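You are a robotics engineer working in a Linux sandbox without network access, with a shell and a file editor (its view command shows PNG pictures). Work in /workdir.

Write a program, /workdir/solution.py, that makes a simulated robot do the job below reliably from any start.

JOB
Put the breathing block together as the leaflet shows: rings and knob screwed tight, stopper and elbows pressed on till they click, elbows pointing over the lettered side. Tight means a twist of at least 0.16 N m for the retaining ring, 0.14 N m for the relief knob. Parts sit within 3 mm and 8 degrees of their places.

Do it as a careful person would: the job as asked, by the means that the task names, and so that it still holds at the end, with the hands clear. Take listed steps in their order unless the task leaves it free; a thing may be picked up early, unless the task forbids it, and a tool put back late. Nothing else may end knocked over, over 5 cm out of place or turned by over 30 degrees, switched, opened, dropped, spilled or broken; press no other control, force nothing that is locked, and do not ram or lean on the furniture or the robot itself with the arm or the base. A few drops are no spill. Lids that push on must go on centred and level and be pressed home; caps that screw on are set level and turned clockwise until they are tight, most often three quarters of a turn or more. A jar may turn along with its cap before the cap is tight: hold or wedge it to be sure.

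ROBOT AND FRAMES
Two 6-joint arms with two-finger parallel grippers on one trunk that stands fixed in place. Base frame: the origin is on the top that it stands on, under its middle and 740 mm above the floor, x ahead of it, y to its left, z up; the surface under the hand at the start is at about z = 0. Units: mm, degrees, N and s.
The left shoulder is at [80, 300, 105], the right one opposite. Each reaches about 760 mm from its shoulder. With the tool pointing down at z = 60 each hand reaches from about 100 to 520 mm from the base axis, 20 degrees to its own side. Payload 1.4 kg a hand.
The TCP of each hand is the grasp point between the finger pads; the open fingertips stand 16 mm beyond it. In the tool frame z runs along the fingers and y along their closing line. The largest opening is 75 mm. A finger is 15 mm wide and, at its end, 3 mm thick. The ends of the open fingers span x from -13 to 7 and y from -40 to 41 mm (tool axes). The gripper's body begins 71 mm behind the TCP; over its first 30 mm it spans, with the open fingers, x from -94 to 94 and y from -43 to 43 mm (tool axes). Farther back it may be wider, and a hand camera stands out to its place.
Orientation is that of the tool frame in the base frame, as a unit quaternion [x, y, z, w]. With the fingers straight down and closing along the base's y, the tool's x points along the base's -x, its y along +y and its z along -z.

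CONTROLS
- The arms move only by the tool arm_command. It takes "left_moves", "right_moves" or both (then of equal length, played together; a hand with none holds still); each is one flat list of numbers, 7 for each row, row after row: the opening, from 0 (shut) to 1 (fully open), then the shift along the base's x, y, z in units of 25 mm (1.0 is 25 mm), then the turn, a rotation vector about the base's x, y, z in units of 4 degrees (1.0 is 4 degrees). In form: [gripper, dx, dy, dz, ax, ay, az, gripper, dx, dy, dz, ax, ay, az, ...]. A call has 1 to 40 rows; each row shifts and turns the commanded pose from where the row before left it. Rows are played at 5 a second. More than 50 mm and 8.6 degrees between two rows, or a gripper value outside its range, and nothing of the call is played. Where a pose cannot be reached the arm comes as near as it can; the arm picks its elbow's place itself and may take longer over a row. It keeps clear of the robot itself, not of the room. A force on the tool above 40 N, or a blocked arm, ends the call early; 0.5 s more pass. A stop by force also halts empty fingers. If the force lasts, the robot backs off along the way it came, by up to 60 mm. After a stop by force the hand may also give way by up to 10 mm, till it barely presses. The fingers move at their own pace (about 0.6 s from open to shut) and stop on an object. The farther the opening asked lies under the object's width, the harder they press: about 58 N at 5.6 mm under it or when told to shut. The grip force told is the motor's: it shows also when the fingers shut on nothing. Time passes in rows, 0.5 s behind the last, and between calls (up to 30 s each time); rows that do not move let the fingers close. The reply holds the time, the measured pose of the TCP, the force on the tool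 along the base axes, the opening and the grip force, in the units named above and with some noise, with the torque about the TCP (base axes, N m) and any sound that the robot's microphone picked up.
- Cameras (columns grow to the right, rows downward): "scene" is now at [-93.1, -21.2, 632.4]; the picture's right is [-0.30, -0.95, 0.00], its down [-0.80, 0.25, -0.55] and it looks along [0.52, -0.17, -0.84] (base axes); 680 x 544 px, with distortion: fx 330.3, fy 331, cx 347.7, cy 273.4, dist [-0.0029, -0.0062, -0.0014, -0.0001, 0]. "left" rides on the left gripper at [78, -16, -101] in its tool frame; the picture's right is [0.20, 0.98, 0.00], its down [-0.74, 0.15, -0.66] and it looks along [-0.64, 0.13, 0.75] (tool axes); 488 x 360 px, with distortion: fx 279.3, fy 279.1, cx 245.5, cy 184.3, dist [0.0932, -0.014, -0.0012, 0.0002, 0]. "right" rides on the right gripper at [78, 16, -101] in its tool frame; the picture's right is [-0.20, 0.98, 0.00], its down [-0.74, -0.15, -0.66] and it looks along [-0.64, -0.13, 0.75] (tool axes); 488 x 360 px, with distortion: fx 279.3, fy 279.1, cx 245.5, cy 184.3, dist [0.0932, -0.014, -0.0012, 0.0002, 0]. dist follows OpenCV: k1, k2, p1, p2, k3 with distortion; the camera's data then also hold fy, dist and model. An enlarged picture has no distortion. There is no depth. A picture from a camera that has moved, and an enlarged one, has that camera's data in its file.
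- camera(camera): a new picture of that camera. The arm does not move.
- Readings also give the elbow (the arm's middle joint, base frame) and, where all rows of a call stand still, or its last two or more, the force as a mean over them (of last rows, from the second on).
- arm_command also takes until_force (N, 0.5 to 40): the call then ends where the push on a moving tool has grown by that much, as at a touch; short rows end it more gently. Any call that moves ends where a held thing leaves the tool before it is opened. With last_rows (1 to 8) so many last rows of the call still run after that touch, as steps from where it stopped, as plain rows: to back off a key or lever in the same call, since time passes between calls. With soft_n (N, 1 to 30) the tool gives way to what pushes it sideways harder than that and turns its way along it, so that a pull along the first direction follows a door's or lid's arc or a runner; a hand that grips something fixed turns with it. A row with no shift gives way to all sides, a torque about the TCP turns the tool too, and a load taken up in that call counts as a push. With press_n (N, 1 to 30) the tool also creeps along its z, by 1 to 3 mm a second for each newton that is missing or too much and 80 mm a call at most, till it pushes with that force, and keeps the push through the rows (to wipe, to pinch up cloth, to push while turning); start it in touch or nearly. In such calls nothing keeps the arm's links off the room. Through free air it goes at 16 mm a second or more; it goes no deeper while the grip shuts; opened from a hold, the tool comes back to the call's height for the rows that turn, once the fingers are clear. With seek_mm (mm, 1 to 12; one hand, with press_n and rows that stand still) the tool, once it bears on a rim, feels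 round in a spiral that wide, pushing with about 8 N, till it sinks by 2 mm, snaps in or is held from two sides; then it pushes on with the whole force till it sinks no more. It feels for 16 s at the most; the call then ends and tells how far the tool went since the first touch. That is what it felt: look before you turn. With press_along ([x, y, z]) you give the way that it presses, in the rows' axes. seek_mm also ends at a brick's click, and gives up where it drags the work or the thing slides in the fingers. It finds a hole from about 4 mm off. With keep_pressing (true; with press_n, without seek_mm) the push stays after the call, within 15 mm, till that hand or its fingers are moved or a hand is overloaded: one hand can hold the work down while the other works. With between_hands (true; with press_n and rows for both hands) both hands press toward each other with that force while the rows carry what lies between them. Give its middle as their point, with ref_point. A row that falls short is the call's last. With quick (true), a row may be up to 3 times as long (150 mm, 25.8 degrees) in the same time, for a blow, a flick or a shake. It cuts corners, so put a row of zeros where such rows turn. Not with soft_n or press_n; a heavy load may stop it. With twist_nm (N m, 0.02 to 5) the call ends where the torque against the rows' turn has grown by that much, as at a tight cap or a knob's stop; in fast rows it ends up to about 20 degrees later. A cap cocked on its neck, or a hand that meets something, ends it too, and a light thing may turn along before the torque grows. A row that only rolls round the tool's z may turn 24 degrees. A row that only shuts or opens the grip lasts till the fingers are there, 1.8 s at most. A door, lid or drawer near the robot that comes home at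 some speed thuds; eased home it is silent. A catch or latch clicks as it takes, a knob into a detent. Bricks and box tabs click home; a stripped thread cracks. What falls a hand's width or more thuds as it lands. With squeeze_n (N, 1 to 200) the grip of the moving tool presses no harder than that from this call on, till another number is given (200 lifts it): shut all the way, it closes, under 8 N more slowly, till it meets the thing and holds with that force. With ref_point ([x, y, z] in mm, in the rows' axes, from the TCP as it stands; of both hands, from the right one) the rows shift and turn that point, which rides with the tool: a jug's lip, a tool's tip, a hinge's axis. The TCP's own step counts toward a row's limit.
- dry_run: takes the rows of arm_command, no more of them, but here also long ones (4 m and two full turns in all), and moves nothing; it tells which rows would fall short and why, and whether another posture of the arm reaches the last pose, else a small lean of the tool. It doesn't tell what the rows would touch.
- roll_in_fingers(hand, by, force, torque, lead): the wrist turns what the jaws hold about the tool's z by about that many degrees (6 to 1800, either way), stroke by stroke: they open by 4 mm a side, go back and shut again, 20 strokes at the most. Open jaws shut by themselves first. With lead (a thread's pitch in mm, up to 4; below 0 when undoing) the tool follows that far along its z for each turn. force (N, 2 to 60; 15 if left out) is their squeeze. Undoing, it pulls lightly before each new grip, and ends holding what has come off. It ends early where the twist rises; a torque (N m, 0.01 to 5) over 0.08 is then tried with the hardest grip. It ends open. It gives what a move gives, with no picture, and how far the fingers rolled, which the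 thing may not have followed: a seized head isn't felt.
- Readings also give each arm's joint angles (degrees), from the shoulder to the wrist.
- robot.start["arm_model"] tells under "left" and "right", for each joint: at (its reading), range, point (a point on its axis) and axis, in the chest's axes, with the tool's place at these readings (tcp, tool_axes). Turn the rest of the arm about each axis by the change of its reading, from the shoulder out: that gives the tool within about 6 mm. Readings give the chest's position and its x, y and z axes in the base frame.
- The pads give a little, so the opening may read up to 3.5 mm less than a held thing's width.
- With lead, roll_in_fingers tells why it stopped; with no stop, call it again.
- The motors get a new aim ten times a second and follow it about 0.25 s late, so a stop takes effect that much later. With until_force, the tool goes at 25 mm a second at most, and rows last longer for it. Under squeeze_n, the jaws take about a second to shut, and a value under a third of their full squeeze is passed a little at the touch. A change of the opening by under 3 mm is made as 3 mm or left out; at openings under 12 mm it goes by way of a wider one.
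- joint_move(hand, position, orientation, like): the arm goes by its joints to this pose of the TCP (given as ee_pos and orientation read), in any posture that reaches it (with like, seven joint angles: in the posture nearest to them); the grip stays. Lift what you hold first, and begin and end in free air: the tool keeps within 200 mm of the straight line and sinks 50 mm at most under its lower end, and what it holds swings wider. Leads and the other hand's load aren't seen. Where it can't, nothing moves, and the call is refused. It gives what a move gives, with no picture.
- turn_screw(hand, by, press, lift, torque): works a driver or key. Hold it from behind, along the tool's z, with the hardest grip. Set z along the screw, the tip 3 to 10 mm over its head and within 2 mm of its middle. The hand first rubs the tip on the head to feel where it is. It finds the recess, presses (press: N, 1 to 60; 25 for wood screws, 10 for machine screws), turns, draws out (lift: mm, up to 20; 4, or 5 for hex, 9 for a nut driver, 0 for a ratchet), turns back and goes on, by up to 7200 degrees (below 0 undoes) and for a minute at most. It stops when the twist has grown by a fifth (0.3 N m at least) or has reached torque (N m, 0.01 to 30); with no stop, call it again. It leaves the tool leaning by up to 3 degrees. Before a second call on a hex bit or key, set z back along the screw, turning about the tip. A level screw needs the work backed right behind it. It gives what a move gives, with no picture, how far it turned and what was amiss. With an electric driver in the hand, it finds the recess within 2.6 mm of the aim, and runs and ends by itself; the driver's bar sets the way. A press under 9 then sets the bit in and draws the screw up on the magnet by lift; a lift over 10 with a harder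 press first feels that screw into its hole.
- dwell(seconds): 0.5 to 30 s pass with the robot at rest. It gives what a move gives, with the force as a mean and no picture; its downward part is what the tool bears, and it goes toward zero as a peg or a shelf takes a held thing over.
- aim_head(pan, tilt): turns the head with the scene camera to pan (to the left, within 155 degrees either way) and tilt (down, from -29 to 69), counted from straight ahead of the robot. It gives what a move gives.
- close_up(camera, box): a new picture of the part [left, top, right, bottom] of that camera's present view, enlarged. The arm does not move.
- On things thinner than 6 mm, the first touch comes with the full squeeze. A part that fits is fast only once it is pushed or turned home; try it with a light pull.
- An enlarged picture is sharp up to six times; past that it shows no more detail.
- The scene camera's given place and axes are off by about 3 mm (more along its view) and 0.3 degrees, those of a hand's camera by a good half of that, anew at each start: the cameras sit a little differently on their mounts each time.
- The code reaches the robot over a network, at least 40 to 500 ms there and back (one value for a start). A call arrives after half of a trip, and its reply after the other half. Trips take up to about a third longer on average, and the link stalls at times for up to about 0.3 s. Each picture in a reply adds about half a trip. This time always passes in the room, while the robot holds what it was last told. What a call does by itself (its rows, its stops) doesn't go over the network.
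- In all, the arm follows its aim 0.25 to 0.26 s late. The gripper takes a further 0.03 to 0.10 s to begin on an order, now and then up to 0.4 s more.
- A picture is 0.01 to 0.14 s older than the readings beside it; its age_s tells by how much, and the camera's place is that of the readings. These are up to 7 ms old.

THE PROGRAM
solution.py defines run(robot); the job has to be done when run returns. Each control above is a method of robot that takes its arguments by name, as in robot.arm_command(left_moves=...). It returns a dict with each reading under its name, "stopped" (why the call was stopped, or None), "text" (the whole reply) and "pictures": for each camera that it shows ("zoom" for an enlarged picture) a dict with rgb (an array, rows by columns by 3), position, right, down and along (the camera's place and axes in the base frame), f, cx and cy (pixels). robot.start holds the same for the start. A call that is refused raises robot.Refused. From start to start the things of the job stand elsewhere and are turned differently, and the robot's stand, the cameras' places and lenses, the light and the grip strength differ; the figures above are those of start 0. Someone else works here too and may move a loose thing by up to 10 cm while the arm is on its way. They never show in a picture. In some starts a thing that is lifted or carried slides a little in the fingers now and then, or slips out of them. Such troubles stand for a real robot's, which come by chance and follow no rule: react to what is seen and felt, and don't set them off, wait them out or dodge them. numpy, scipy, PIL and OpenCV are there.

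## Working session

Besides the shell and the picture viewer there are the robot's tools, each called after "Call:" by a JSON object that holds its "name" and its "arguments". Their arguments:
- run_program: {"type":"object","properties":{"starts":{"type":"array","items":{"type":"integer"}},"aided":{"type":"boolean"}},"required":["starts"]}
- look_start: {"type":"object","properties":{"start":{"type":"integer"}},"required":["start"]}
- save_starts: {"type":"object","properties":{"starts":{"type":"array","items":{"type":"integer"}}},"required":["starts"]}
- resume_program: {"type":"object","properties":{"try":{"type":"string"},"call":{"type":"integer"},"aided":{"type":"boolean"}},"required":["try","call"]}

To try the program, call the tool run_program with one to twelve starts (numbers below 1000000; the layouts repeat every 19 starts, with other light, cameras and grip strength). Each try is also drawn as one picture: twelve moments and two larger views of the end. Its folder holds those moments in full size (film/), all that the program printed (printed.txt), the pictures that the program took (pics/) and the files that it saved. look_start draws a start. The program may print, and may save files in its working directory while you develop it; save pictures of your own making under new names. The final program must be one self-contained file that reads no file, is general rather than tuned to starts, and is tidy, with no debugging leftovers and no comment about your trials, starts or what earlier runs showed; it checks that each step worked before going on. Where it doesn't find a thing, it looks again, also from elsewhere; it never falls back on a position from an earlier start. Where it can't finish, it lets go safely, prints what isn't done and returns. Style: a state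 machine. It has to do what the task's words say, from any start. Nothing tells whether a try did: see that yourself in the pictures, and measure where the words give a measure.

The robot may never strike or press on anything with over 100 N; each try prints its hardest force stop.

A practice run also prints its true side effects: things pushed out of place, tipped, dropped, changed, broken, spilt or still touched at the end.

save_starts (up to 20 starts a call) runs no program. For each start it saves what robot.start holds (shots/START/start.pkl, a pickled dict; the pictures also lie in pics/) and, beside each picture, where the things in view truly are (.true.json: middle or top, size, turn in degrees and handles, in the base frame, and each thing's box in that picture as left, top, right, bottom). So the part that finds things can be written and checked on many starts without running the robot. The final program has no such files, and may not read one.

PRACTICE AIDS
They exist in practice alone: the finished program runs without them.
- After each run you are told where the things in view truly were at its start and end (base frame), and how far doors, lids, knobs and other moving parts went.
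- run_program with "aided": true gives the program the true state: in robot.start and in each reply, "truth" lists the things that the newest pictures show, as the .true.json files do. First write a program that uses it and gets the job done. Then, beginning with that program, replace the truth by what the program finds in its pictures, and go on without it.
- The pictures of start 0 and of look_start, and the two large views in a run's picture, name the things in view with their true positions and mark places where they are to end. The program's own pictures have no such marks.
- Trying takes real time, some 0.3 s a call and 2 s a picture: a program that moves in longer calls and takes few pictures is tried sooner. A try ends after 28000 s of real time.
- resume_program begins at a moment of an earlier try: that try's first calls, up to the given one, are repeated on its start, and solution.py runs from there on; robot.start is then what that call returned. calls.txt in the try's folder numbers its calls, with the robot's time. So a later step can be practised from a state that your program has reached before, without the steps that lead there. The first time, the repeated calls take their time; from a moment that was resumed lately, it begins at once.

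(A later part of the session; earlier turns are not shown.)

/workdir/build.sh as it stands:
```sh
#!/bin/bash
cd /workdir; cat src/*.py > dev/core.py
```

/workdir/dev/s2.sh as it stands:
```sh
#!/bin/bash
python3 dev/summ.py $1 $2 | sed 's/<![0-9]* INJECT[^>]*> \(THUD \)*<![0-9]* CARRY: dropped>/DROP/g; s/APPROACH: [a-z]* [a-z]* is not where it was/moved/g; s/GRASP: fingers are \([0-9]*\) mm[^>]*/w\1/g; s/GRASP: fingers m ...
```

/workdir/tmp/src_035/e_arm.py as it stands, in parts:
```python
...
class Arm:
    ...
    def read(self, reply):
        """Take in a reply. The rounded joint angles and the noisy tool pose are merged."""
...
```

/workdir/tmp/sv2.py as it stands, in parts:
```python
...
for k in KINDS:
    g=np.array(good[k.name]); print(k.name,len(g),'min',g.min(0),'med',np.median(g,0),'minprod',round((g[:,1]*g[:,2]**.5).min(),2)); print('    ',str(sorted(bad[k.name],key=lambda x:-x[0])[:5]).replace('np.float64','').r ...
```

```bash
cd /workdir; dev/s2.sh 035 | cut -c1-220; grep "weak" runs/035_start134/notes.txt | cut -c1-260 | sed 's/np.float64//g'
```

```text
035_start134 FINISH call 833 t 2302.20 real 4427 cpu 1733 mb 365 
   seat>R7:1 [part 0.05 #23 d18] <!51 moved> seat>R7:1 seat>L12:2 disc>R10:1 disc>R7:1 dome>R7:0 [held 1.26 #122 d12] dome>L15:1 ring>R7:3 (0.91,1085) ring>R17:5 (0.72,1088) popp>R15:1 spri>R17:1 [held 1.24 #203 d4] knob
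035_start141 FINISH call 765 t 1513.00 real 2232 cpu 124 mb 333 
   seat>L10:1 seat>R12:1 disc>L10:0 disc>R12:1 dome>L10:0 dome>R15:1 ring>L5:3 (0.86,1094) ring>R10:4 (0.92,1094) popp>L17:2 spri>L20:2 knob>R10:4 (0.63,1142) sens>L10:1 sens>R15:2 elbo>R10:2 elbo>L10:2 stop>R10:1 <!765 
035_start142 FINISH call 776 t 1571.90 real 2265 cpu 92 mb 332 
   seat>R10:1 seat>L15:1 disc>R12:1 disc>L17:2 dome>R12:1 <!199 Lifting to try again: valve dome stands 15 mm high.> <!202 Lifting to try again: valve dome is not in line with its port.> dome>L17:1 [block 0.34 #74 d5] ! 
035_start143 FINISH call 890 t 1865.70 real 2836 cpu 423 mb 336 
   seat>R10:1 seat>L17:1 disc>R10:0 disc>L17:1 <!168 Lifting to try again: valve disc stands 5 mm high.> dome>R12:1 dome>R15:1 ring>R7:3 (0.86,1091) ring>L20:6 [block 0.30 #149 d4] (0.86,1103) popp>R22:2 spri>L37:7 <!487
035_start144 FINISH call 764 t 1268.70 real 2073 cpu 100 mb 328 
   seat>R12:1 seat>L15:2 disc>R12:1 disc>L17:1 dome>R12:1 dome>L17:1 ring>R5:4 (0.55,1133) ring>L17:5 (0.70,1089) popp>L22:3 spri>L25:2 knob>R7:3 (0.54,1169) sens>L10:1 sens>R10:1 elbo>L12:1 elbo>R12:2 stop>R7:1 <!764 OK
035_start145 FINISH call 742 t 1272.90 real 1860 cpu 86 mb 333 
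   seat>R10:1 seat>L10:1 disc>R7:2 disc>L12:2 dome>R10:1 dome>L15:2 [block 0.24 #59] ring>R5:3 (0.73,1097) ring>L12:5 (0.66,1085) <!398 TEXT left hand out of reach, approached as far as arm can: row 1 (row 1: arm can't t
035_start146 FINISH call 884 t 1469.70 real 2206 cpu 127 mb 336 
   seat>L10:1 seat>R10:2 disc>R10:1 disc>L15:2 dome>R12:1 dome>L12:1 ring>R5:3 [part 0.06 #74 d14] <!249 moved> ring>R5:3 (0.59,1148) [block 0.31 #84 d4] ring>L7:4 (0.68,1088) popp~L22:49 popp~L50:18 popp>L10:1 spri>L10:
035_start147 FINISH call 781 t 1570.70 real 2920 cpu 788 mb 337 
   seat>R10:1 seat>R5:1 disc>R7:0 disc>R2:3 dome>R10:0 dome>R10:1 ring>R7:3 (0.75,1091) ring>R10:4 (0.60,1082) popp>R15:1 spri>R27:4 knob>R7:3 (0.55,1085) sens>R10:2 sens~L47:17 sens>R7:1 elbo>R12:3 elbo~R12:8 elbo>R10:1
  block [294.9 -114.8] 6.33 2 True views 3 weak [('port stopper', 0.89, -180, None), ('hose elbow', 0.76, 0, None), ('valve dome', 0.75, 0, None), ('valve dome', 0.73, 0, None)] lack []
  block [294.8 -114.8] 6.34 2 True views 3 weak [('port stopper', 0.9, -180, None), ('valve dome', 0.77, 0, None), ('hose elbow', 0.75, 0, None), ('valve dome', 0.7, 0, None)] lack []
  block [294.7 -114.8] 6.35 2 True views 3 weak [('port stopper', 0.88, -180, None), ('valve dome', 0.76, 0, None), ('hose elbow', 0.76, 0, None), ('valve dome', 0.71, 0, None)] lack []
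  block [294.8 -114.8] 6.34 2 True views 3 weak [('port stopper', 0.88, -180, None), ('valve dome', 0.76, 0, None), ('hose elbow', 0.75, 0, None), ('valve dome', 0.7, 0, None)] lack []
  block [294.4 -114.8] 6.42 2 True views 4 weak [('valve seat', 0.77, 0, 'INSP valve'), ('port stopper', 0.88, -180, None), ('hose elbow', 0.76, 0, None), ('valve dome', 0.75, 0, None), ('valve dome', 0.7, 0, None)] lack []
  block [294.4 -114.9] 6.39 2 True views 4 weak [('valve seat', 0.77, 0, 'INSP valve'), ('valve seat', 0.77, 0, 'EXP valve'), ('port stopper', 0.89, -180, None), ('valve dome', 0.77, 0, None), ('hose elbow', 0.75, 0, None), ('valve dome', 0.72, 0, None)] lack 
  block [294.5 -114.9] 6.38 2 True views 4 weak [('valve seat', 0.77, 0, 'INSP valve'), ('port stopper', 0.9, -180, None), ('hose elbow', 0.76, 0, None), ('valve dome', 0.72, 0, None)] lack []
  block [294.5 -114.8] 6.40 2 True views 3 weak [('port stopper', 0.9, -180, None), ('hose elbow', 0.77, 0, None), ('valve dome', 0.7, 0, None)] lack []
  block [294.5 -115.1] 6.59 2 True views 4 weak [('port stopper', 0.9, -180, None), ('valve dome', 0.77, 0, None), ('hose elbow', 0.76, 0, None)] lack []
  block [294.5 -115.0] 6.58 2 True views 3 weak [('port stopper', 0.91, -180, None), ('hose elbow', 0.75, 0, None)] lack []
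  block [294.2 -114.7] 6.39 2 True views 3 weak [('port stopper', 0.89, -180, None), ('hose elbow', 0.75, 0, None)] lack []
  block [294.3 -115.0] 6.27 2 True views 3 weak [('port stopper', 0.9, -180, None), ('hose elbow', 0.74, 0, None)] lack []
  block [294.3 -115.0] 6.30 2 True views 3 weak [('relief poppet', 0.77, 0, 'relief'), ('port stopper', 0.91, -180, None), ('hose elbow', 0.74, 0, None)] lack []
  block [294.4 -115.0] 6.33 2 True views 3 weak [('port stopper', 0.89, -180, None), ('hose elbow', 0.75, 0, None)] lack []
  block [294.3 -115.0] 6.27 2 True views 3 weak [('port stopper', 0.9, -180, None), ('hose elbow', 0.76, 0, None)] lack []
  block [294.3 -115.0] 6.27 2 True views 3 weak [('port stopper', 0.9, -180, None), ('hose elbow', 0.76, 0, None)] lack []
  block [294.2 -115.1] 6.27 2 True views 3 weak [('port stopper', 0.91, -180, None), ('hose elbow', 0.77, 0, None)] lack []
  block [294.3 -115.2] 6.24 2 True views 4 weak [('port stopper', 0.9, -180, None), ('hose elbow', 0.76, 0, None)] lack []
  block [294.3 -115.2] 6.23 2 True views 4 weak [('hose elbow', 0.76, 0, None), ('port stopper', 0.9, -180, None)] lack []
  block [294.2 -115.3] 6.25 2 True views 3 weak [('port stopper', 0.91, -180, None)] lack []
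  block [294.2 -115.3] 6.28 2 True views 3 weak [('port stopper', 0.57, 58, None)] lack []
  block [294.2 -115.3] 6.25 2 True views 3 weak [] lack []
  block [294.2 -115.3] 6.31 2 True views 3 weak [] lack []
```

```bash
cd /workdir; cat solution.py | head -3; diff -rq src tmp/src_035; grep -H ">>" runs/035_*/notes.txt | grep -v " is on the \| reads \|put down for" | sed 's/runs.035_start//; s/.notes.txt:>>//' | cut -c1-200
```

```text
import sys; sys.path.insert(0,'/workdir/dev')
from dbg import run
134 APPROACH: the valve seat is not where it was
134 LIFT: the hose elbow has turned in the fingers
134 The breathing block is put together.
141 The breathing block is put together.
142 Lifting to try again: the valve dome stands 15 mm high.
142 Lifting to try again: the valve dome is not in line with its port.
142 Lifting to try again: the valve dome is not in line with its port.
142 The breathing block is put together.
143 Lifting to try again: the valve disc stands 5 mm high.
143 Lifting to try again: the relief spring stands 18 mm high.
143 The breathing block is put together.
144 The breathing block is put together.
145 TEXT left hand out of reach, approached as far as the arm can: row 1 (row 1: the arm can't take that pose from this posture; short by 0.0 mm and 5.0 degrees)
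145 The breathing block is put together.
146 APPROACH: the retaining ring is not where it was
146 Lifting to try again: the port stopper stands 8 mm high.
146 The breathing block is put together.
147 The breathing block is put together.
```

```bash
cd /workdir; dev/log.sh 035_start142 185 232 150 2>/dev/null | head -70 || true; cat dev/log.sh
```

```text
LIFT call 188 t 389.30
  held 0.93 0.93 0.93 0.93 [-0.1 -0.5 0.4 -0.2 -0.1 0.0] w 36.20 #47
CARRY call 190 t 391.60
  block 0.42 [-0.0 -0.8 -0.4 -0.1 -0.1 -0.1] foot [0.7 -1.7 88.4] #48
  held 0.74 0.75 0.74 0.74 [-0.0 -0.0 -0.0 -0.0 0.0 0.0] w 36.20 #49
ALIGN call 193 t 399.30
    [0.8 -0.9 72.5] F [3.0 3.5 0.6] M -0.02 spin 270 w 36.20  
  held 0.91 0.92 0.91 0.91 [-0.0 -0.0 0.0 -0.0 0.0 0.0] w 36.20 #50
  block 0.39 [0.9 0.7 0.9 0.2 -0.0 -0.1] foot [1.9 -0.4 71.6] #51
    [0.4 0.3 71.0] F [-1.4 -0.3 0.3] M -0.03 spin 270 w 36.20  
  held 0.89 0.87 0.89 0.56 [0.0 0.0 -0.0 0.0 -0.0 0.0] w 36.20 #52
  block 0.38 [-2.5 -1.5 -0.7 -0.2 -0.0 0.1] foot [-2.4 -0.7 71.7] #53
INSERT call 199 t 406.20
    [-2.5 -1.4 65.2] F [2.2 0.6 7.6] M -0.02 spin 270 w 36.20  
>> Lifting to try again: the valve dome stands 15 mm high.
    [-0.1 -0.4 89.7] F [1.5 1.1 0.5] M 0.01 spin 270 w 36.20  
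  held 0.81 0.60 0.81 0.81 [0.1 -0.0 -0.0 -0.0 -0.2 0.0] w 36.20 #54
ALIGN call 202 t 411.90
    [-0.9 -1.0 71.8] F [-1.1 -1.4 -0.2] M -0.04 spin 270 w 36.20  
  held 0.91 0.91 0.91 0.91 [-0.1 0.0 0.0 0.0 0.1 0.0] w 36.20 #55
  block 0.35 [3.2 2.9 1.5 0.5 -0.0 0.1] foot [2.9 1.2 70.4] #56
    [-0.9 0.1 69.9] F [-3.9 -2.7 -2.3] M -0.04 spin 270 w 36.20  
  held 0.76 0.76 0.76 0.69 [-0.0 -0.0 -0.0 -0.0 0.0 -0.0] w 36.20 #57
  block 0.38 [-2.5 -2.2 -1.5 -0.1 -0.1 0.0] foot [-3.8 -1.5 71.4] #58
>> Lifting to try again: the valve dome is not in line with its port.
    [-1.4 -1.0 88.1] F [-1.7 -1.6 -2.5] M -0.04 spin 270 w 36.20  
  held 0.77 0.54 0.77 0.78 [0.1 0.0 -0.0 0.0 -0.1 0.0] w 36.20 #59
ALIGN call 210 t 421.70
    [2.1 0.5 71.5] F [3.2 2.5 0.6] M -0.01 spin 270 w 36.20  
  held 0.92 0.64 0.92 0.92 [-0.1 0.0 0.0 0.0 0.1 -0.0] w 36.20 #60
  block 0.36 [1.5 1.4 0.6 0.3 0.0 0.1] foot [3.8 1.4 71.0] #61
    [1.0 0.4 70.0] F [-0.2 0.6 0.7] M -0.03 spin 270 w 36.20  
  held 0.92 0.92 0.92 0.92 [0.0 -0.0 0.0 -0.0 -0.0 -0.0] w 36.20 #62
  block 0.38 [-1.1 -1.4 -0.6 0.1 -0.0 -0.0] foot [-0.4 -0.7 70.5] #63
INSERT call 216 t 427.70
    [0.0 -0.5 63.4] F [-2.6 -1.5 -1.0] M -0.03 spin 270 w 36.20  
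    [0.3 -0.7 58.4] F [-0.4 0.5 0.7] M -0.04 spin 270 w 36.20  
    [-0.2 -0.9 51.8] F [0.5 0.5 0.7] M -0.04 spin 270 w 36.20  
RELEASE call 219 t 435.40
CHECK call 221 t 439.60
  block 0.33 [1.5 1.3 -0.1 0.2 -0.1 -0.1] foot  #64
>> The valve dome is on the INSP valve port.
  check valve dome 0.96 [0.0 0.3 0.4 -0.6 -0.0 -0.0] #65
SURVEY call 223 t 439.60
    miss [-2.6 4.4 0.3] z 187.22 F [3.7 2.2 -2.5] w 46.20  
  block [308.3 -50.4] -168.51 2 True views 3 weak [] lack []
CHOOSE call 229 t 450.60
  PLAN valve dome left cost 1.30 at [311.7 136.9 26.7] turn 310 tilt 17.50 EXP valve lean 0.00
APPROACH call 229 t 450.60
  part 1.21 [1.6 -3.5 -1.1 -0.6 0.3 0.0] #66
  part 1.23 [-0.3 1.2 -0.6 0.0 0.2 -0.0] #67
#!/bin/bash
grep -v -e 'dbg error' -e lambda -e '^  File' -e '^    try' -e '^ *[~^]*$' -e mounted /workdir/runs/$1/notes.txt | sed 's/ real.*//' | awk -v a=$2 -v b=$3 '/ call /{c=$3} c>=a&&c<=b' | cut -c1-${4:-220}
```

```bash
cd /workdir; grep " cal " runs/035_start142/notes.txt | cut -c1-220 | sed -n '4p;8p'; grep "  block 0" runs/035_start142/notes.txt | awk '{print $3,$4,$5}' | tr -d '[' | awk '{printf "%.1f ", sqrt($1*$1+$2*$2)}'; echo; python3 - <<'E'
import glob,re,numpy as np
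# residual of the foot at the end of ALIGN, and whether the insertion then failed
rows=[]
for f in sorted(glob.glob('runs/03[0-5]*/notes.txt')):
    L=open(f).read().split('\n'); st=None; last=None; kind=None
    for i,l in enumerate(L):
        if l.startswith('  PLAN'): kind=' '.join(l.split()[1:3])
        m=re.match(r'  block 0\.\d+ \[(.*?)\] foot \[(.*?)\]',l)
        if m: last=np.array(m[2].split(),float); jump=np.array(m[1].split(),float)
        if l.startswith('INSERT'):
            k=i+1
            while k<len(L) and not re.match(r'[A-Z_]+ call',L[k]): k+=1
            rows.append((kind,np.hypot(*last[:2]),np.hypot(*jump[:2]),any('stands' in x for x in L[i:k])))
a=np.array([r[1:] for r in rows],float); print(len(a))
for lo,hi in ((0,.5),(.5,1),(1,1.5),(1.5,2),(2,3.1)):
    m=(a[:,0]>=lo)&(a[:,0]<hi); print(lo,hi,m.sum(),a[m,2].mean().round(2))
for k in sorted({r[0] for r in rows}): b=[r[3] for r in rows if r[0]==k]; print(k,len(b),sum(b))
print('jump',np.quantile(a[:,1],[.5,.9,.97,.99,1]))
E
```

```text
  cal left [0.7 0.4 0.5 0.5 0.5 0.7] [-0.9 0.7 -0.3 0.5 -0.8 -3.9 -0.1 -0.1 -0.3 -0.1 4.9 2.5 -3.4 -0.0 -0.6 -0.0 -0.2 -0.0 -1.8 -0.1 -0.2 -0.1]
  cal right [0.3 0.3 0.5 0.3 0.4 0.7] [0.3 -0.2 1.2 1.9 1.6 -0.8 0.0 0.5 0.3 -0.0 15.5 -0.0 1.6 -0.5 -0.1 0.0 -0.4 0.0 -1.7 -0.1 -0.0 -0.0]
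0.8 1.4 1.5 1.7 3.8 1.1 1.7 2.7 0.4 0.6 0.3 1.0 4.0 0.3 0.0 1.6 0.8 1.1 2.9 4.3 3.3 2.1 1.8 2.0 1.3 2.0 5.6 5.0 2.0 0.3 1.2 1.2 0.6 1.3 1.0 2.5 1.9 1.5 2.3 0.9 0.2 1.7 1.6 1.0 1.2 0.6 1.7 0.5 0.4 1.4 2.5 0.4 0.6 1.2 1.4 1.3 0.8 0.7 3.4 2.5 3.0 0.6 1.6 0.5 0.4 0.4 0.9 0.5 0.2 0.2 
505
0 0.5 111 0.0
0.5 1 207 0.02
1 1.5 112 0.04
1.5 2 55 0.0
2 3.1 20 0.15
flow sensor 58 2
hose elbow 57 0
port stopper 29 4
relief knob 26 0
relief poppet 29 0
relief spring 31 3
retaining ring 68 0
valve disc 69 1
valve dome 69 1
valve seat 69 1
jump [0.42426407 1.01387737 1.6983058  2.35008131 3.17647603]
```

```bash
cd /workdir; ./build.sh; awk 'length>120 {print FILENAME":"FNR": "length}' src/*.py; cp dev/core.py solution.py; python3 -c "import ast;ast.parse(open('solution.py').read());print('ok')"; ls runs | grep -c "start1\(4[89]\|5[0-9]\|6[0-9]\)$"
```

```text
ok
0
```

Call:
{"name": "run_program", "arguments": {"starts": [148,149,150,151,152,153,154,155]}}

```text
start 148: the simulator could not run this start; take another

start 149: the simulator could not run this start; take another

start 150: the simulator could not run this start; take another

start 151: the simulator could not run this start; take another

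start 152: the simulator could not run this start; take another

start 153: the simulator could not run this start; take another

start 154: the simulator could not run this start; take another

start 155: the simulator could not run this start; take another
```

```bash
cd /workdir; free -m; df -h /workdir /tmp | cat; ps -u $(id -u) -o pid,etime,rss,cmd --sort=-rss | head -15 | cut -c1-170; ls -dt runs/* | head -12; ls -la $(ls -dt runs/* | head -1) | head
```

```text
               total        used        free      shared  buff/cache   available
Mem:            3984         428        3262          13         589        3556
Swap:              0           0           0
Filesystem      Size  Used Avail Use% Mounted on
/dev/vda        252G   16G   66G  19% /
/dev/vda        252G   16G   66G  19% /
  PID     ELAPSED   RSS CMD
19610       00:00  3900 ps -u 1000 -o pid,etime,rss,cmd --sort=-rss
  741    22:19:19  3480 bash /dev/fd/3
19612       00:00  3360 cut -c1-170
19603       00:00  3264 bash /dev/fd/3
19611       00:00  3220 head -15
19604       00:00  2776 bash /dev/fd/3
runs/036_start154
runs/036_start149
runs/036_start148
runs/036_start153
runs/036_start155
runs/036_start151
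runs/036_start150
runs/036_start152
runs/035_start134
runs/035_start147
runs/035_start143
runs/035_start142
total 128
drwxr-xr-x   4 agent agent   4096 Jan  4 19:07 .
drwxr-xr-x 157 agent agent   4096 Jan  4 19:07 ..
drwxr-xr-x   2 agent agent   4096 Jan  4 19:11 .link
drwxr-xr-x   2 agent agent   4096 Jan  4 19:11 pics
-rw-r--r--   1 agent agent     42 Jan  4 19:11 printed.txt
-rw-r--r--   1 agent agent 108206 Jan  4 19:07 solution.py
```

```bash
cd /workdir; for d in runs/036_*; do echo "$d $(ls $d/pics/*.png 2>/dev/null | wc -l) pics, last $(ls -t --time-style=full-iso -l $d/pics | sed -n 2p | awk '{print $7,$9}'): $(tr '\n' '|' < $d/printed.txt | cut -c1-300)"; done
```

```text
runs/036_start148 56 pics, last 00:00:00.000000000 000_left.json: The valve seat is on the EXP valve port.|The valve seat is on the INSP valve port.|
runs/036_start149 17 pics, last 00:00:00.000000000 000_left.json: 
runs/036_start150 60 pics, last 00:00:00.000000000 000_left.json: The valve seat is on the INSP valve port.|The valve seat is on the EXP valve port.|
runs/036_start151 40 pics, last 00:00:00.000000000 000_left.json: 
runs/036_start152 8 pics, last 00:00:00.000000000 000_left.json: 
runs/036_start153 52 pics, last 00:00:00.000000000 000_left.json: The valve seat is on the INSP valve port.|
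runs/036_start154 49 pics, last 00:00:00.000000000 000_left.json: The valve seat is on the INSP valve port.|
runs/036_start155 55 pics, last 00:00:00.000000000 000_left.json: The valve seat is on the INSP valve port.|
```

Call:
{"name": "run_program", "arguments": {"starts": [167,168,169,170,171,172,173,174]}}

```text
start 167: the program ran to its end; ended at 1292 s after 741 calls; force stops 0; side effects: none; picture: runs/037_start167/film.png
truly, at the start (base frame, mm): breathing block middle [287.0, -311.0, 31.0], turned 163.0 degrees; valve seat middle [236.0, -102.0, 29.0], turned -106.0 degrees; valve disc middle [321.0, -136.0, 14.0], turned -8.0 degrees; valve dome middle [407.0, -102.0, 27.0], turned -122.0 degrees; flow sensor middle [280.0, 20.0, 22.0], turned 44.0 degrees; valve seat middle [137.0, -515.0, 29.0], turned -109.0 degrees; valve disc middle [148.0, -672.0, 14.0], turned -34.0 degrees; valve dome middle [209.0, -540.0, 27.0], turned -109.0 degrees; flow sensor middle [282.0, -606.0, 22.0], turned 32.0 degrees; relief poppet middle [434.0, -1.0, 24.0], turned -118.0 degrees; relief spring middle [441.0, 43.0, 23.0], turned -162.0 degrees; retaining ring middle [334.0, -41.0, 16.0], turned -106.0 degrees; hose elbow middle [360.0, 51.0, 27.0], turned -78.0 degrees; retaining ring middle [138.0, -600.0, 16.0], turned 155.0 degrees; hose elbow middle [237.0, -711.0, 27.0], turned -51.0 degrees; relief knob middle [270.0, -548.0, 24.0], turned 172.0 degrees
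truly, at the end (base frame, mm): breathing block middle [287.0, -311.0, 31.0], turned 163.0 degrees; valve seat middle [356.0, -364.0, 61.0], turned -144.0 degrees; valve disc middle [278.0, -341.0, 72.0], turned -75.0 degrees; valve dome middle [279.0, -340.0, 69.0], turned -161.0 degrees; valve seat middle [278.0, -340.0, 61.0], turned -86.0 degrees; valve disc middle [355.0, -364.0, 72.0], turned 27.0 degrees; valve dome middle [356.0, -365.0, 69.0], turned -107.0 degrees; flow sensor middle [379.0, -295.0, 54.0], turned 63.0 degrees; retaining ring middle [278.0, -340.0, 55.0], turned -73.0 degrees; hose elbow middle [381.0, -285.0, 59.0], turned 162.0 degrees; retaining ring middle [357.0, -364.0, 55.0], turned -71.0 degrees; hose elbow middle [303.0, -261.0, 59.0], turned 163.0 degrees; relief knob middle [200.0, -315.0, 66.0], turned -178.0 degrees; port stopper middle [222.0, -246.0, 52.0], turned 15.0 degrees
The valve seat is on the INSP valve port.
The valve seat is on the EXP valve port.
The valve disc is on the INSP valve port.
The valve disc is on the EXP valve port.
The valve dome is on the INSP valve port.
APPROACH: the valve dome is not where it was
The valve dome is on the EXP valve port.
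The retaining ring reads 0.64 N m after 1097 degrees.
The retaining ring is on the INSP valve port.
The retaining ring reads 1.01 N m after 1085 degrees.
The retaining ring is on the EXP valve port.
The relief poppet is on the relief port.
The relief spring is on the relief port.
The relief knob reads 0.60 N m after 1091 degrees.
The relief knob is on the relief port.
The flow sensor is on the INSP port.
The flow sensor is on the EXP port.
The hose elbow is on the INSP port.
The hose elbow is on the EXP port.
The port stopper is on the oxygen port.
The breathing block is put together.

start 168: the program ran to its end; ended at 1465 s after 814 calls; force stops 0; side effects: none; picture: runs/037_start168/film.png
truly, at the start (base frame, mm): breathing block middle [247.0, -217.0, 31.0], turned -92.0 degrees; valve seat middle [310.0, 189.0, 29.0], turned -32.0 degrees; valve disc middle [269.0, 21.0, 14.0], turned 23.0 degrees; valve dome middle [339.0, 3.0, 27.0], turned 34.0 degrees; flow sensor middle [433.0, 149.0, 22.0], turned -61.0 degrees; valve seat middle [146.0, -417.0, 29.0], turned -102.0 degrees; valve disc middle [129.0, -495.0, 14.0], turned -102.0 degrees; flow sensor middle [134.0, -587.0, 22.0], turned 110.0 degrees; relief poppet middle [400.0, -47.0, 24.0], turned -12.0 degrees; relief spring middle [394.0, 81.0, 23.0], turned -13.0 degrees; retaining ring middle [324.0, 90.0, 16.0], turned 62.0 degrees; hose elbow middle [384.0, 173.0, 27.0], turned -45.0 degrees; retaining ring middle [204.0, -516.0, 16.0], turned -102.0 degrees; hose elbow middle [232.0, -586.0, 27.0], turned 72.0 degrees; breathing block leaflet middle [529.0, -255.0, 133.0], turned -102.0 degrees; block valve tray middle [338.0, 87.0, 7.0], turned -109.0 degrees
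truly, at the end (base frame, mm): breathing block middle [246.0, -216.0, 31.0], turned -92.0 degrees; valve seat middle [279.0, -136.0, 61.0], turned -84.0 degrees; valve disc middle [276.0, -218.0, 72.0], turned -18.0 degrees; valve dome middle [279.0, -135.0, 69.0], turned 22.0 degrees; valve seat middle [276.0, -218.0, 61.0], turned -94.0 degrees; valve disc middle [279.0, -136.0, 72.0], turned -26.0 degrees; valve dome middle [276.0, -218.0, 69.0], turned -4.0 degrees; flow sensor middle [207.0, -132.0, 54.0], turned -101.0 degrees; retaining ring middle [279.0, -136.0, 55.0], turned 151.0 degrees; hose elbow middle [197.0, -133.0, 59.0], turned -92.0 degrees; retaining ring middle [276.0, -218.0, 55.0], turned 85.0 degrees; hose elbow middle [194.0, -214.0, 59.0], turned -94.0 degrees; relief knob middle [273.0, -300.0, 66.0], turned 169.0 degrees; port stopper middle [201.0, -297.0, 52.0], turned -98.0 degrees
The valve seat is on the INSP valve port.
The valve seat is on the EXP valve port.
The valve disc is on the INSP valve port.
The valve disc is on the EXP valve port.
The valve dome is on the INSP valve port.
The valve dome is on the EXP valve port.
The retaining ring reads 0.58 N m after 1085 degrees.
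The retaining ring is on the EXP valve port.
CARRY: stopped in row 5 (right hand): the held thing left the tool; the commanded pose is now the measured one
The retaining ring reads 0.62 N m after 1100 degrees.
The retaining ring is on the INSP valve port.
The relief poppet is on the relief port.
The relief spring is on the relief port.
The relief knob reads 0.61 N m after 1094 degrees.
The relief knob is on the relief port.
The flow sensor is on the INSP port.
The flow sensor is on the EXP port.
The hose elbow is on the INSP port.
The hose elbow is put down for a new grip.
The hose elbow is on the EXP port.
The port stopper is put down for a new grip.
The port stopper is on the oxygen port.
The breathing block is put together.

start 169: the program ran to its end; ended at 1299 s after 790 calls; force stops 0; side effects: none; picture: runs/037_start169/film.png
truly, at the start (base frame, mm): breathing block middle [312.0, 73.0, 31.0], turned -41.0 degrees; valve seat middle [327.0, 317.0, 29.0], turned -161.0 degrees; valve disc middle [489.0, 321.0, 14.0], turned -95.0 degrees; valve dome middle [411.0, 272.0, 27.0], turned -166.0 degrees; valve seat middle [284.0, -115.0, 29.0], turned 51.0 degrees; valve disc middle [227.0, -315.0, 14.0], turned 154.0 degrees; valve dome middle [419.0, -168.0, 27.0], turned -137.0 degrees; flow sensor middle [294.0, -326.0, 22.0], turned 93.0 degrees; relief poppet middle [510.0, 195.0, 16.0], turned 121.0 degrees; relief spring middle [495.0, 404.0, 23.0], turned -73.0 degrees; retaining ring middle [420.0, 362.0, 16.0], turned -102.0 degrees; hose elbow middle [420.0, 464.0, 27.0], turned 126.0 degrees; retaining ring middle [242.0, -200.0, 16.0], turned -126.0 degrees; hose elbow middle [408.0, -310.0, 27.0], turned 122.0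 degrees; relief knob middle [326.0, -219.0, 24.0], turned -146.0 degrees; port stopper middle [395.0, -236.0, 19.0], turned -97.0 degrees
truly, at the end (base frame, mm): breathing block middle [313.0, 73.0, 31.0], turned -41.0 degrees; valve seat middle [270.0, 150.0, 61.0], turned 178.0 degrees; valve disc middle [271.0, 151.0, 72.0], turned -113.0 degrees; valve dome middle [271.0, 150.0, 69.0], turned 173.0 degrees; valve seat middle [333.0, 96.0, 61.0], turned 39.0 degrees; valve disc middle [333.0, 96.0, 72.0], turned -49.0 degrees; valve dome middle [332.0, 96.0, 69.0], turned -98.0 degrees; flow sensor middle [285.0, 42.0, 54.0], turned 163.0 degrees; retaining ring middle [270.0, 150.0, 55.0], turned -45.0 degrees; hose elbow middle [216.0, 88.0, 59.0], turned -41.0 degrees; retaining ring middle [332.0, 96.0, 55.0], turned -12.0 degrees; hose elbow middle [278.0, 34.0, 59.0], turned -41.0 degrees; relief knob middle [394.0, 42.0, 66.0], turned -68.0 degrees; port stopper middle [347.0, -12.0, 52.0], turned -50.0 degrees
The valve seat is on the INSP valve port.
The valve seat is on the EXP valve port.
The valve disc is on the INSP valve port.
The valve disc is on the EXP valve port.
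The valve dome is on the INSP valve port.
The valve dome is on the EXP valve port.
The retaining ring reads 0.57 N m after 1091 degrees.
The retaining ring is on the INSP valve port.
The retaining ring reads 0.64 N m after 1088 degrees.
The retaining ring is on the EXP valve port.
The relief poppet is on the relief port.
The relief spring is on the relief port.
The relief knob reads 1.01 N m after 1088 degrees.
The relief knob is on the relief port.
The flow sensor is on the EXP port.
The flow sensor is on the INSP port.
The hose elbow is on the INSP port.
The hose elbow is put down for a new grip.
The hose elbow is on the EXP port.
The port stopper is on the oxygen port.
The breathing block is put together.

start 170: the program ran to its end; ended at 1569 s after 820 calls; force stops 0; side effects: none; picture: runs/037_start170/film.png
truly, at the start (base frame, mm): breathing block middle [335.0, -138.0, 31.0], turned -78.0 degrees; valve seat middle [224.0, 40.0, 29.0], turned -75.0 degrees; valve disc middle [203.0, 117.0, 14.0], turned -75.0 degrees; valve dome middle [364.0, 109.0, 27.0], turned 31.0 degrees; flow sensor middle [182.0, 196.0, 22.0], turned -75.0 degrees; valve seat middle [307.0, -361.0, 29.0], turned 46.0 degrees; valve disc middle [301.0, -438.0, 14.0], turned -85.0 degrees; valve dome middle [375.0, -327.0, 27.0], turned 136.0 degrees; flow sensor middle [379.0, -454.0, 22.0], turned -84.0 degrees; relief poppet middle [325.0, 195.0, 24.0], turned -154.0 degrees; relief spring middle [318.0, 246.0, 23.0], turned -22.0 degrees; retaining ring middle [277.0, 143.0, 16.0], turned -75.0 degrees; hose elbow middle [258.0, 217.0, 27.0], turned -75.0 degrees; retaining ring middle [473.0, -512.0, 16.0], turned -82.0 degrees; relief knob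 middle [449.0, -353.0, 24.0], turned -85.0 degrees; port stopper middle [437.0, -432.0, 19.0], turned -90.0 degrees
truly, at the end (base frame, mm): breathing block middle [335.0, -138.0, 31.0], turned -78.0 degrees; valve seat middle [347.0, -51.0, 61.0], turned -54.0 degrees; valve disc middle [348.0, -51.0, 72.0], turned -54.0 degrees; valve dome middle [348.0, -51.0, 69.0], turned -9.0 degrees; valve seat middle [364.0, -133.0, 61.0], turned 67.0 degrees; valve disc middle [364.0, -132.0, 72.0], turned -35.0 degrees; valve dome middle [364.0, -133.0, 69.0], turned 167.0 degrees; flow sensor middle [293.0, -147.0, 54.0], turned -62.0 degrees; retaining ring middle [348.0, -52.0, 55.0], turned -31.0 degrees; hose elbow middle [267.0, -68.0, 59.0], turned -79.0 degrees; retaining ring middle [364.0, -132.0, 55.0], turned 49.0 degrees; hose elbow middle [283.0, -149.0, 59.0], turned -78.0 degrees; relief knob middle [381.0, -212.0, 66.0], turned 16.0 degrees; port stopper middle [310.0, -227.0, 52.0], turned -59.0 degrees
The valve seat is on the EXP valve port.
The valve seat is on the INSP valve port.
The valve disc is on the EXP valve port.
The valve disc is on the INSP valve port.
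The valve dome is on the EXP valve port.
The valve dome is on the INSP valve port.
The retaining ring reads 0.74 N m after 1106 degrees.
The retaining ring is on the INSP valve port.
The retaining ring reads 0.76 N m after 1091 degrees.
The retaining ring is on the EXP valve port.
The relief poppet is on the relief port.
The relief spring is on the relief port.
The relief knob reads 0.92 N m after 1088 degrees.
The relief knob is on the relief port.
The flow sensor is on the EXP port.
CARRY: stopped in row 9 (left hand): the held thing left the tool; the commanded pose is now the measured one
The flow sensor is put down for a new grip.
The flow sensor is on the INSP port.
LIFT: the hose elbow has turned in the fingers
The hose elbow is put down for a new grip.
The hose elbow is on the INSP port.
The hose elbow is on the EXP port.
The port stopper is on the oxygen port.
The breathing block is put together.

start 171: the program ran to its end; ended at 1478 s after 765 calls; force stops 0; side effects: none; picture: runs/037_start171/film.png
truly, at the start (base frame, mm): breathing block middle [303.0, -230.0, 31.0], turned -180.0 degrees; valve seat middle [411.0, -41.0, 29.0], turned -40.0 degrees; valve disc middle [357.0, 151.0, 14.0], turned 49.0 degrees; valve dome middle [337.0, -43.0, 27.0], turned -77.0 degrees; flow sensor middle [364.0, 98.0, 22.0], turned -33.0 degrees; valve seat middle [360.0, -423.0, 29.0], turned -172.0 degrees; valve disc middle [498.0, -481.0, 14.0], turned -149.0 degrees; valve dome middle [424.0, -426.0, 27.0], turned -89.0 degrees; flow sensor middle [371.0, -599.0, 22.0], turned 115.0 degrees; relief poppet middle [451.0, 105.0, 16.0], turned 177.0 degrees; relief spring middle [247.0, 112.0, 23.0], turned -146.0 degrees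; retaining ring middle [319.0, 40.0, 16.0], turned -77.0 degrees; hose elbow middle [302.0, 115.0, 27.0], turned -77.0 degrees; retaining ring middle [375.0, -506.0, 16.0], turned -2.0 degrees; hose elbow middle [429.0, -580.0, 27.0], turned 121.0 degrees; relief knob middle [513.0, -418.0, 24.0], turned -24.0 degrees
truly, at the end (base frame, mm): breathing block middle [302.0, -230.0, 31.0], turned 180.0 degrees; valve seat middle [384.0, -260.0, 61.0], turned -59.0 degrees; valve disc middle [384.0, -261.0, 72.0], turned 39.0 degrees; valve dome middle [384.0, -260.0, 69.0], turned -97.0 degrees; valve seat middle [302.0, -260.0, 61.0], turned -152.0 degrees; valve disc middle [302.0, -260.0, 72.0], turned -138.0 degrees; valve dome middle [302.0, -260.0, 69.0], turned -60.0 degrees; flow sensor middle [303.0, -188.0, 54.0], turned -135.0 degrees; retaining ring middle [384.0, -260.0, 55.0], turned -61.0 degrees; hose elbow middle [384.0, -177.0, 59.0], turned 179.0 degrees; retaining ring middle [302.0, -260.0, 55.0], turned 146.0 degrees; hose elbow middle [302.0, -177.0, 59.0], turned -180.0 degrees; relief knob middle [220.0, -260.0, 66.0], turned -106.0 degrees; port stopper middle [220.0, -188.0, 52.0], turned -176.0 degrees
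The valve seat is on the EXP valve port.
The valve seat is on the INSP valve port.
The valve disc is on the EXP valve port.
The valve disc is on the INSP valve port.
The valve dome is on the EXP valve port.
APPROACH: the valve dome is not where it was
Lifting to try again: the valve dome stands 15 mm high.
The valve dome is on the INSP valve port.
The retaining ring reads 0.72 N m after 1091 degrees.
The retaining ring is on the EXP valve port.
The retaining ring reads 0.56 N m after 1088 degrees.
The retaining ring is on the INSP valve port.
The relief poppet is on the relief port.
The relief spring is on the relief port.
The relief knob reads 0.56 N m after 1163 degrees.
The relief knob is on the relief port.
The flow sensor is on the INSP port.
The flow sensor is on the EXP port.
The hose elbow is on the EXP port.
The hose elbow is on the INSP port.
The port stopper is on the oxygen port.
The breathing block is put together.

start 172: the program ran to its end; ended at 2284 s after 1028 calls; force stops 0; side effects: none; picture: runs/037_start172/film.png
truly, at the start (base frame, mm): breathing block middle [294.0, -121.0, 31.0], turned 6.0 degrees; valve seat middle [228.0, 61.0, 29.0], turned -74.0 degrees; valve disc middle [287.0, 76.0, 14.0], turned 30.0 degrees; valve dome middle [328.0, 281.0, 27.0], turned 67.0 degrees; flow sensor middle [173.0, 243.0, 22.0], turned -39.0 degrees; valve seat middle [300.0, -343.0, 29.0], turned -90.0 degrees; valve disc middle [323.0, -452.0, 14.0], turned -169.0 degrees; valve dome middle [376.0, -343.0, 27.0], turned -90.0 degrees; flow sensor middle [441.0, -513.0, 22.0], turned 175.0 degrees; relief poppet middle [350.0, 59.0, 24.0], turned -85.0 degrees; relief spring middle [350.0, 101.0, 23.0], turned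 -75.0 degrees; retaining ring middle [312.0, 149.0, 16.0], turned -156.0 degrees; hose elbow middle [263.0, 226.0, 27.0], turned -70.0 degrees; retaining ring middle [378.0, -428.0, 16.0], turned -90.0 degrees; hose elbow middle [380.0, -505.0, 27.0], turned -90.0 degrees; relief knob middle [454.0, -350.0, 24.0], turned -90.0 degrees
truly, at the end (base frame, mm): breathing block middle [294.0, -121.0, 31.0], turned 7.0 degrees; valve seat middle [291.0, -91.0, 61.0], turned -76.0 degrees; valve disc middle [209.0, -101.0, 72.0], turned 36.0 degrees; valve dome middle [290.0, -92.0, 69.0], turned 3.0 degrees; valve seat middle [209.0, -101.0, 61.0], turned -54.0 degrees; valve disc middle [291.0, -91.0, 72.0], turned -53.0 degrees; valve dome middle [209.0, -100.0, 69.0], turned -34.0 degrees; retaining ring middle [291.0, -91.0, 55.0], turned -118.0 degrees; hose elbow middle [219.0, -183.0, 59.0], turned 6.0 degrees; retaining ring middle [209.0, -100.0, 55.0], turned 142.0 degrees; hose elbow middle [300.0, -173.0, 59.0], turned 6.0 degrees; relief knob middle [372.0, -82.0, 66.0], turned -45.0 degrees; port stopper middle [380.0, -153.0, 52.0], turned -112.0 degrees
The valve seat is on the INSP valve port.
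APPROACH: the valve seat is not where it was
The valve seat is on the EXP valve port.
The valve disc is on the EXP valve port.
The valve disc is on the INSP valve port.
The valve dome is on the INSP valve port.
The valve dome is on the EXP valve port.
LIFT: stopped in row 6 (right hand): the held thing left the tool; the commanded pose is now the measured one
The retaining ring reads 0.52 N m after 1082 degrees.
The retaining ring is on the INSP valve port.
The retaining ring reads 0.68 N m after 1085 degrees.
The retaining ring is on the EXP valve port.
The relief poppet is on the relief port.
The relief spring is on the relief port.
The relief knob reads 0.58 N m after 1166 degrees.
The relief knob is on the relief port.
The flow sensor is on the EXP port.
LIFT: stopped in row 6 (left hand): the held thing left the tool; the commanded pose is now the measured one
The flow sensor is put down for a new grip.
The flow sensor is put down for a new grip.
The flow sensor is on the INSP port.
The hose elbow is on the EXP port.
LIFT: stopped in row 7 (left hand): the held thing left the tool; the commanded pose is now the measured one
The hose elbow is put down for a new grip.
The hose elbow is put down for a new grip.
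The hose elbow is put down for a new grip.
The hose elbow is on the INSP port.
APPROACH: the port stopper is not where it was
The port stopper is put down for a new grip.
The port stopper is put down for a new grip.
The port stopper is on the oxygen port.
The breathing block is put together.

start 173: the program ran to its end; ended at 1715 s after 847 calls; force stops 0; side effects: none; picture: runs/037_start173/film.png
truly, at the start (base frame, mm): breathing block middle [352.0, -95.0, 31.0], turned 139.0 degrees; valve seat middle [285.0, 139.0, 29.0], turned 172.0 degrees; valve disc middle [420.0, 327.0, 14.0], turned -82.0 degrees; valve dome middle [403.0, 105.0, 27.0], turned -50.0 degrees; flow sensor middle [294.0, 194.0, 22.0], turned -33.0 degrees; valve seat middle [291.0, -328.0, 29.0], turned -84.0 degrees; valve dome middle [357.0, -312.0, 27.0], turned 95.0 degrees; relief poppet middle [435.0, 268.0, 24.0], turned -108.0 degrees; relief spring middle [347.0, 95.0, 23.0], turned -65.0 degrees; retaining ring middle [358.0, 205.0, 16.0], turned 39.0 degrees; hose elbow middle [313.0, 307.0, 27.0], turned -7.0 degrees; retaining ring middle [377.0, -405.0, 16.0], turned -84.0 degrees; hose elbow middle [458.0, -477.0, 27.0], turned 175.0 degrees; relief knob middle [445.0, -346.0, 24.0], turned 155.0 degrees; port stopper middle [455.0, -402.0, 19.0], turned -84.0 degrees; block valve tray middle [341.0, 209.0, 7.0], turned -86.0 degrees
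truly, at the end (base frame, mm): breathing block middle [351.0, -95.0, 31.0], turned 139.0 degrees; valve seat middle [332.0, -118.0, 61.0], turned 170.0 degrees; valve disc middle [331.0, -119.0, 72.0], turned 128.0 degrees; valve dome middle [332.0, -118.0, 69.0], turned -100.0 degrees; flow sensor middle [379.0, -63.0, 54.0], turned -55.0 degrees; valve seat middle [394.0, -172.0, 61.0], turned -65.0 degrees; valve disc middle [393.0, -172.0, 72.0], turned -116.0 degrees; valve dome middle [393.0, -171.0, 69.0], turned 139.0 degrees; retaining ring middle [331.0, -118.0, 55.0], turned 46.0 degrees; hose elbow middle [448.0, -109.0, 59.0], turned 140.0 degrees; retaining ring middle [393.0, -172.0, 55.0], turned 74.0 degrees; hose elbow middle [386.0, -55.0, 59.0], turned 139.0 degrees; relief knob middle [270.0, -64.0, 66.0], turned -106.0 degrees; port stopper middle [317.0, -9.0, 52.0], turned -36.0 degrees
The valve seat is on the INSP valve port.
The valve seat is on the EXP valve port.
The valve disc is on the INSP valve port.
The valve disc is on the EXP valve port.
The valve dome is on the INSP valve port.
The valve dome is on the EXP valve port.
The retaining ring reads 0.61 N m after 1085 degrees.
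The retaining ring is on the INSP valve port.
The retaining ring reads 0.63 N m after 1100 degrees.
The retaining ring is on the EXP valve port.
The relief poppet is on the relief port.
The relief spring is on the relief port.
The relief knob reads 0.54 N m after 1166 degrees.
The relief knob is on the relief port.
The flow sensor is on the EXP port.
The flow sensor is on the INSP port.
CARRY: the hose elbow can't be mounted in this grip
The hose elbow is put down for a new grip.
The hose elbow is put down for a new grip.
The hose elbow is on the EXP port.
The hose elbow is put down for a new grip.
The hose elbow is on the INSP port.
The port stopper is on the oxygen port.
The breathing block is put together.

start 174: the program ran to its end; ended at 1688 s after 868 calls; force stops 0; side effects: none; picture: runs/037_start174/film.png
truly, at the start (base frame, mm): breathing block middle [404.0, -125.0, 31.0], turned -153.0 degrees; valve seat middle [191.0, 2.0, 29.0], turned -57.0 degrees; valve disc middle [295.0, 167.0, 14.0], turned 68.0 degrees; valve dome middle [281.0, 28.0, 27.0], turned -38.0 degrees; flow sensor middle [212.0, 231.0, 22.0], turned 118.0 degrees; valve seat middle [488.0, -360.0, 29.0], turned -56.0 degrees; valve disc middle [683.0, -332.0, 14.0], turned -3.0 degrees; valve dome middle [551.0, -317.0, 27.0], turned -56.0 degrees; flow sensor middle [553.0, -437.0, 22.0], turned 116.0 degrees; relief poppet middle [233.0, 189.0, 24.0], turned 67.0 degrees; relief spring middle [266.0, 127.0, 23.0], turned 84.0 degrees; retaining ring middle [195.0, 102.0, 16.0], turned -142.0 degrees; hose elbow middle [146.0, 190.0, 27.0], turned -143.0 degrees; retaining ring middle [615.0, -377.0, 16.0], turned -135.0 degrees; hose elbow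 middle [634.0, -481.0, 27.0], turned 65.0 degrees; relief knob middle [609.0, -285.0, 24.0], turned 8.0 degrees
truly, at the end (base frame, mm): breathing block middle [405.0, -125.0, 31.0], turned -153.0 degrees; valve seat middle [418.0, -152.0, 61.0], turned -30.0 degrees; valve disc middle [418.0, -151.0, 72.0], turned 64.0 degrees; valve dome middle [418.0, -152.0, 68.0], turned -65.0 degrees; valve seat middle [492.0, -115.0, 61.0], turned -31.0 degrees; valve disc middle [492.0, -115.0, 72.0], turned 3.0 degrees; valve dome middle [491.0, -115.0, 69.0], turned -52.0 degrees; retaining ring middle [491.0, -115.0, 55.0], turned 134.0 degrees; hose elbow middle [454.0, -41.0, 59.0], turned -152.0 degrees; retaining ring middle [418.0, -152.0, 55.0], turned -85.0 degrees; hose elbow middle [381.0, -78.0, 59.0], turned -154.0 degrees; relief knob middle [345.0, -189.0, 66.0], turned 24.0 degrees; port stopper middle [313.0, -125.0, 52.0], turned 17.0 degrees
The valve seat is on the INSP valve port.
The valve seat is on the EXP valve port.
The valve disc is on the EXP valve port.
The valve disc is on the INSP valve port.
The valve dome is on the EXP valve port.
The valve dome is on the INSP valve port.
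CARRY: stopped in row 7 (right hand): the held thing left the tool; the commanded pose is now the measured one
The retaining ring is put down for a new grip.
The retaining ring reads 0.59 N m after 1139 degrees.
The retaining ring is on the EXP valve port.
The retaining ring reads 0.52 N m after 1106 degrees.
The retaining ring is on the INSP valve port.
The relief poppet is on the relief port.
The relief spring is on the relief port.
The relief knob reads 0.53 N m after 1172 degrees.
The relief knob is on the relief port.
The flow sensor is on the INSP port.
The flow sensor is on the EXP port.
The hose elbow is on the EXP port.
The hose elbow is put down for a new grip.
The hose elbow is on the INSP port.
The port stopper is put down for a new grip.
The port stopper is on the oxygen port.
The breathing block is put together.
```

```bash
cd /workdir; cmp solution.py runs/037_start167/solution.py && echo same; ls runs | grep -c "start1\(7[5-9]\|8[0-9]\|9[0-9]\)$"
```

```text
same
0
```

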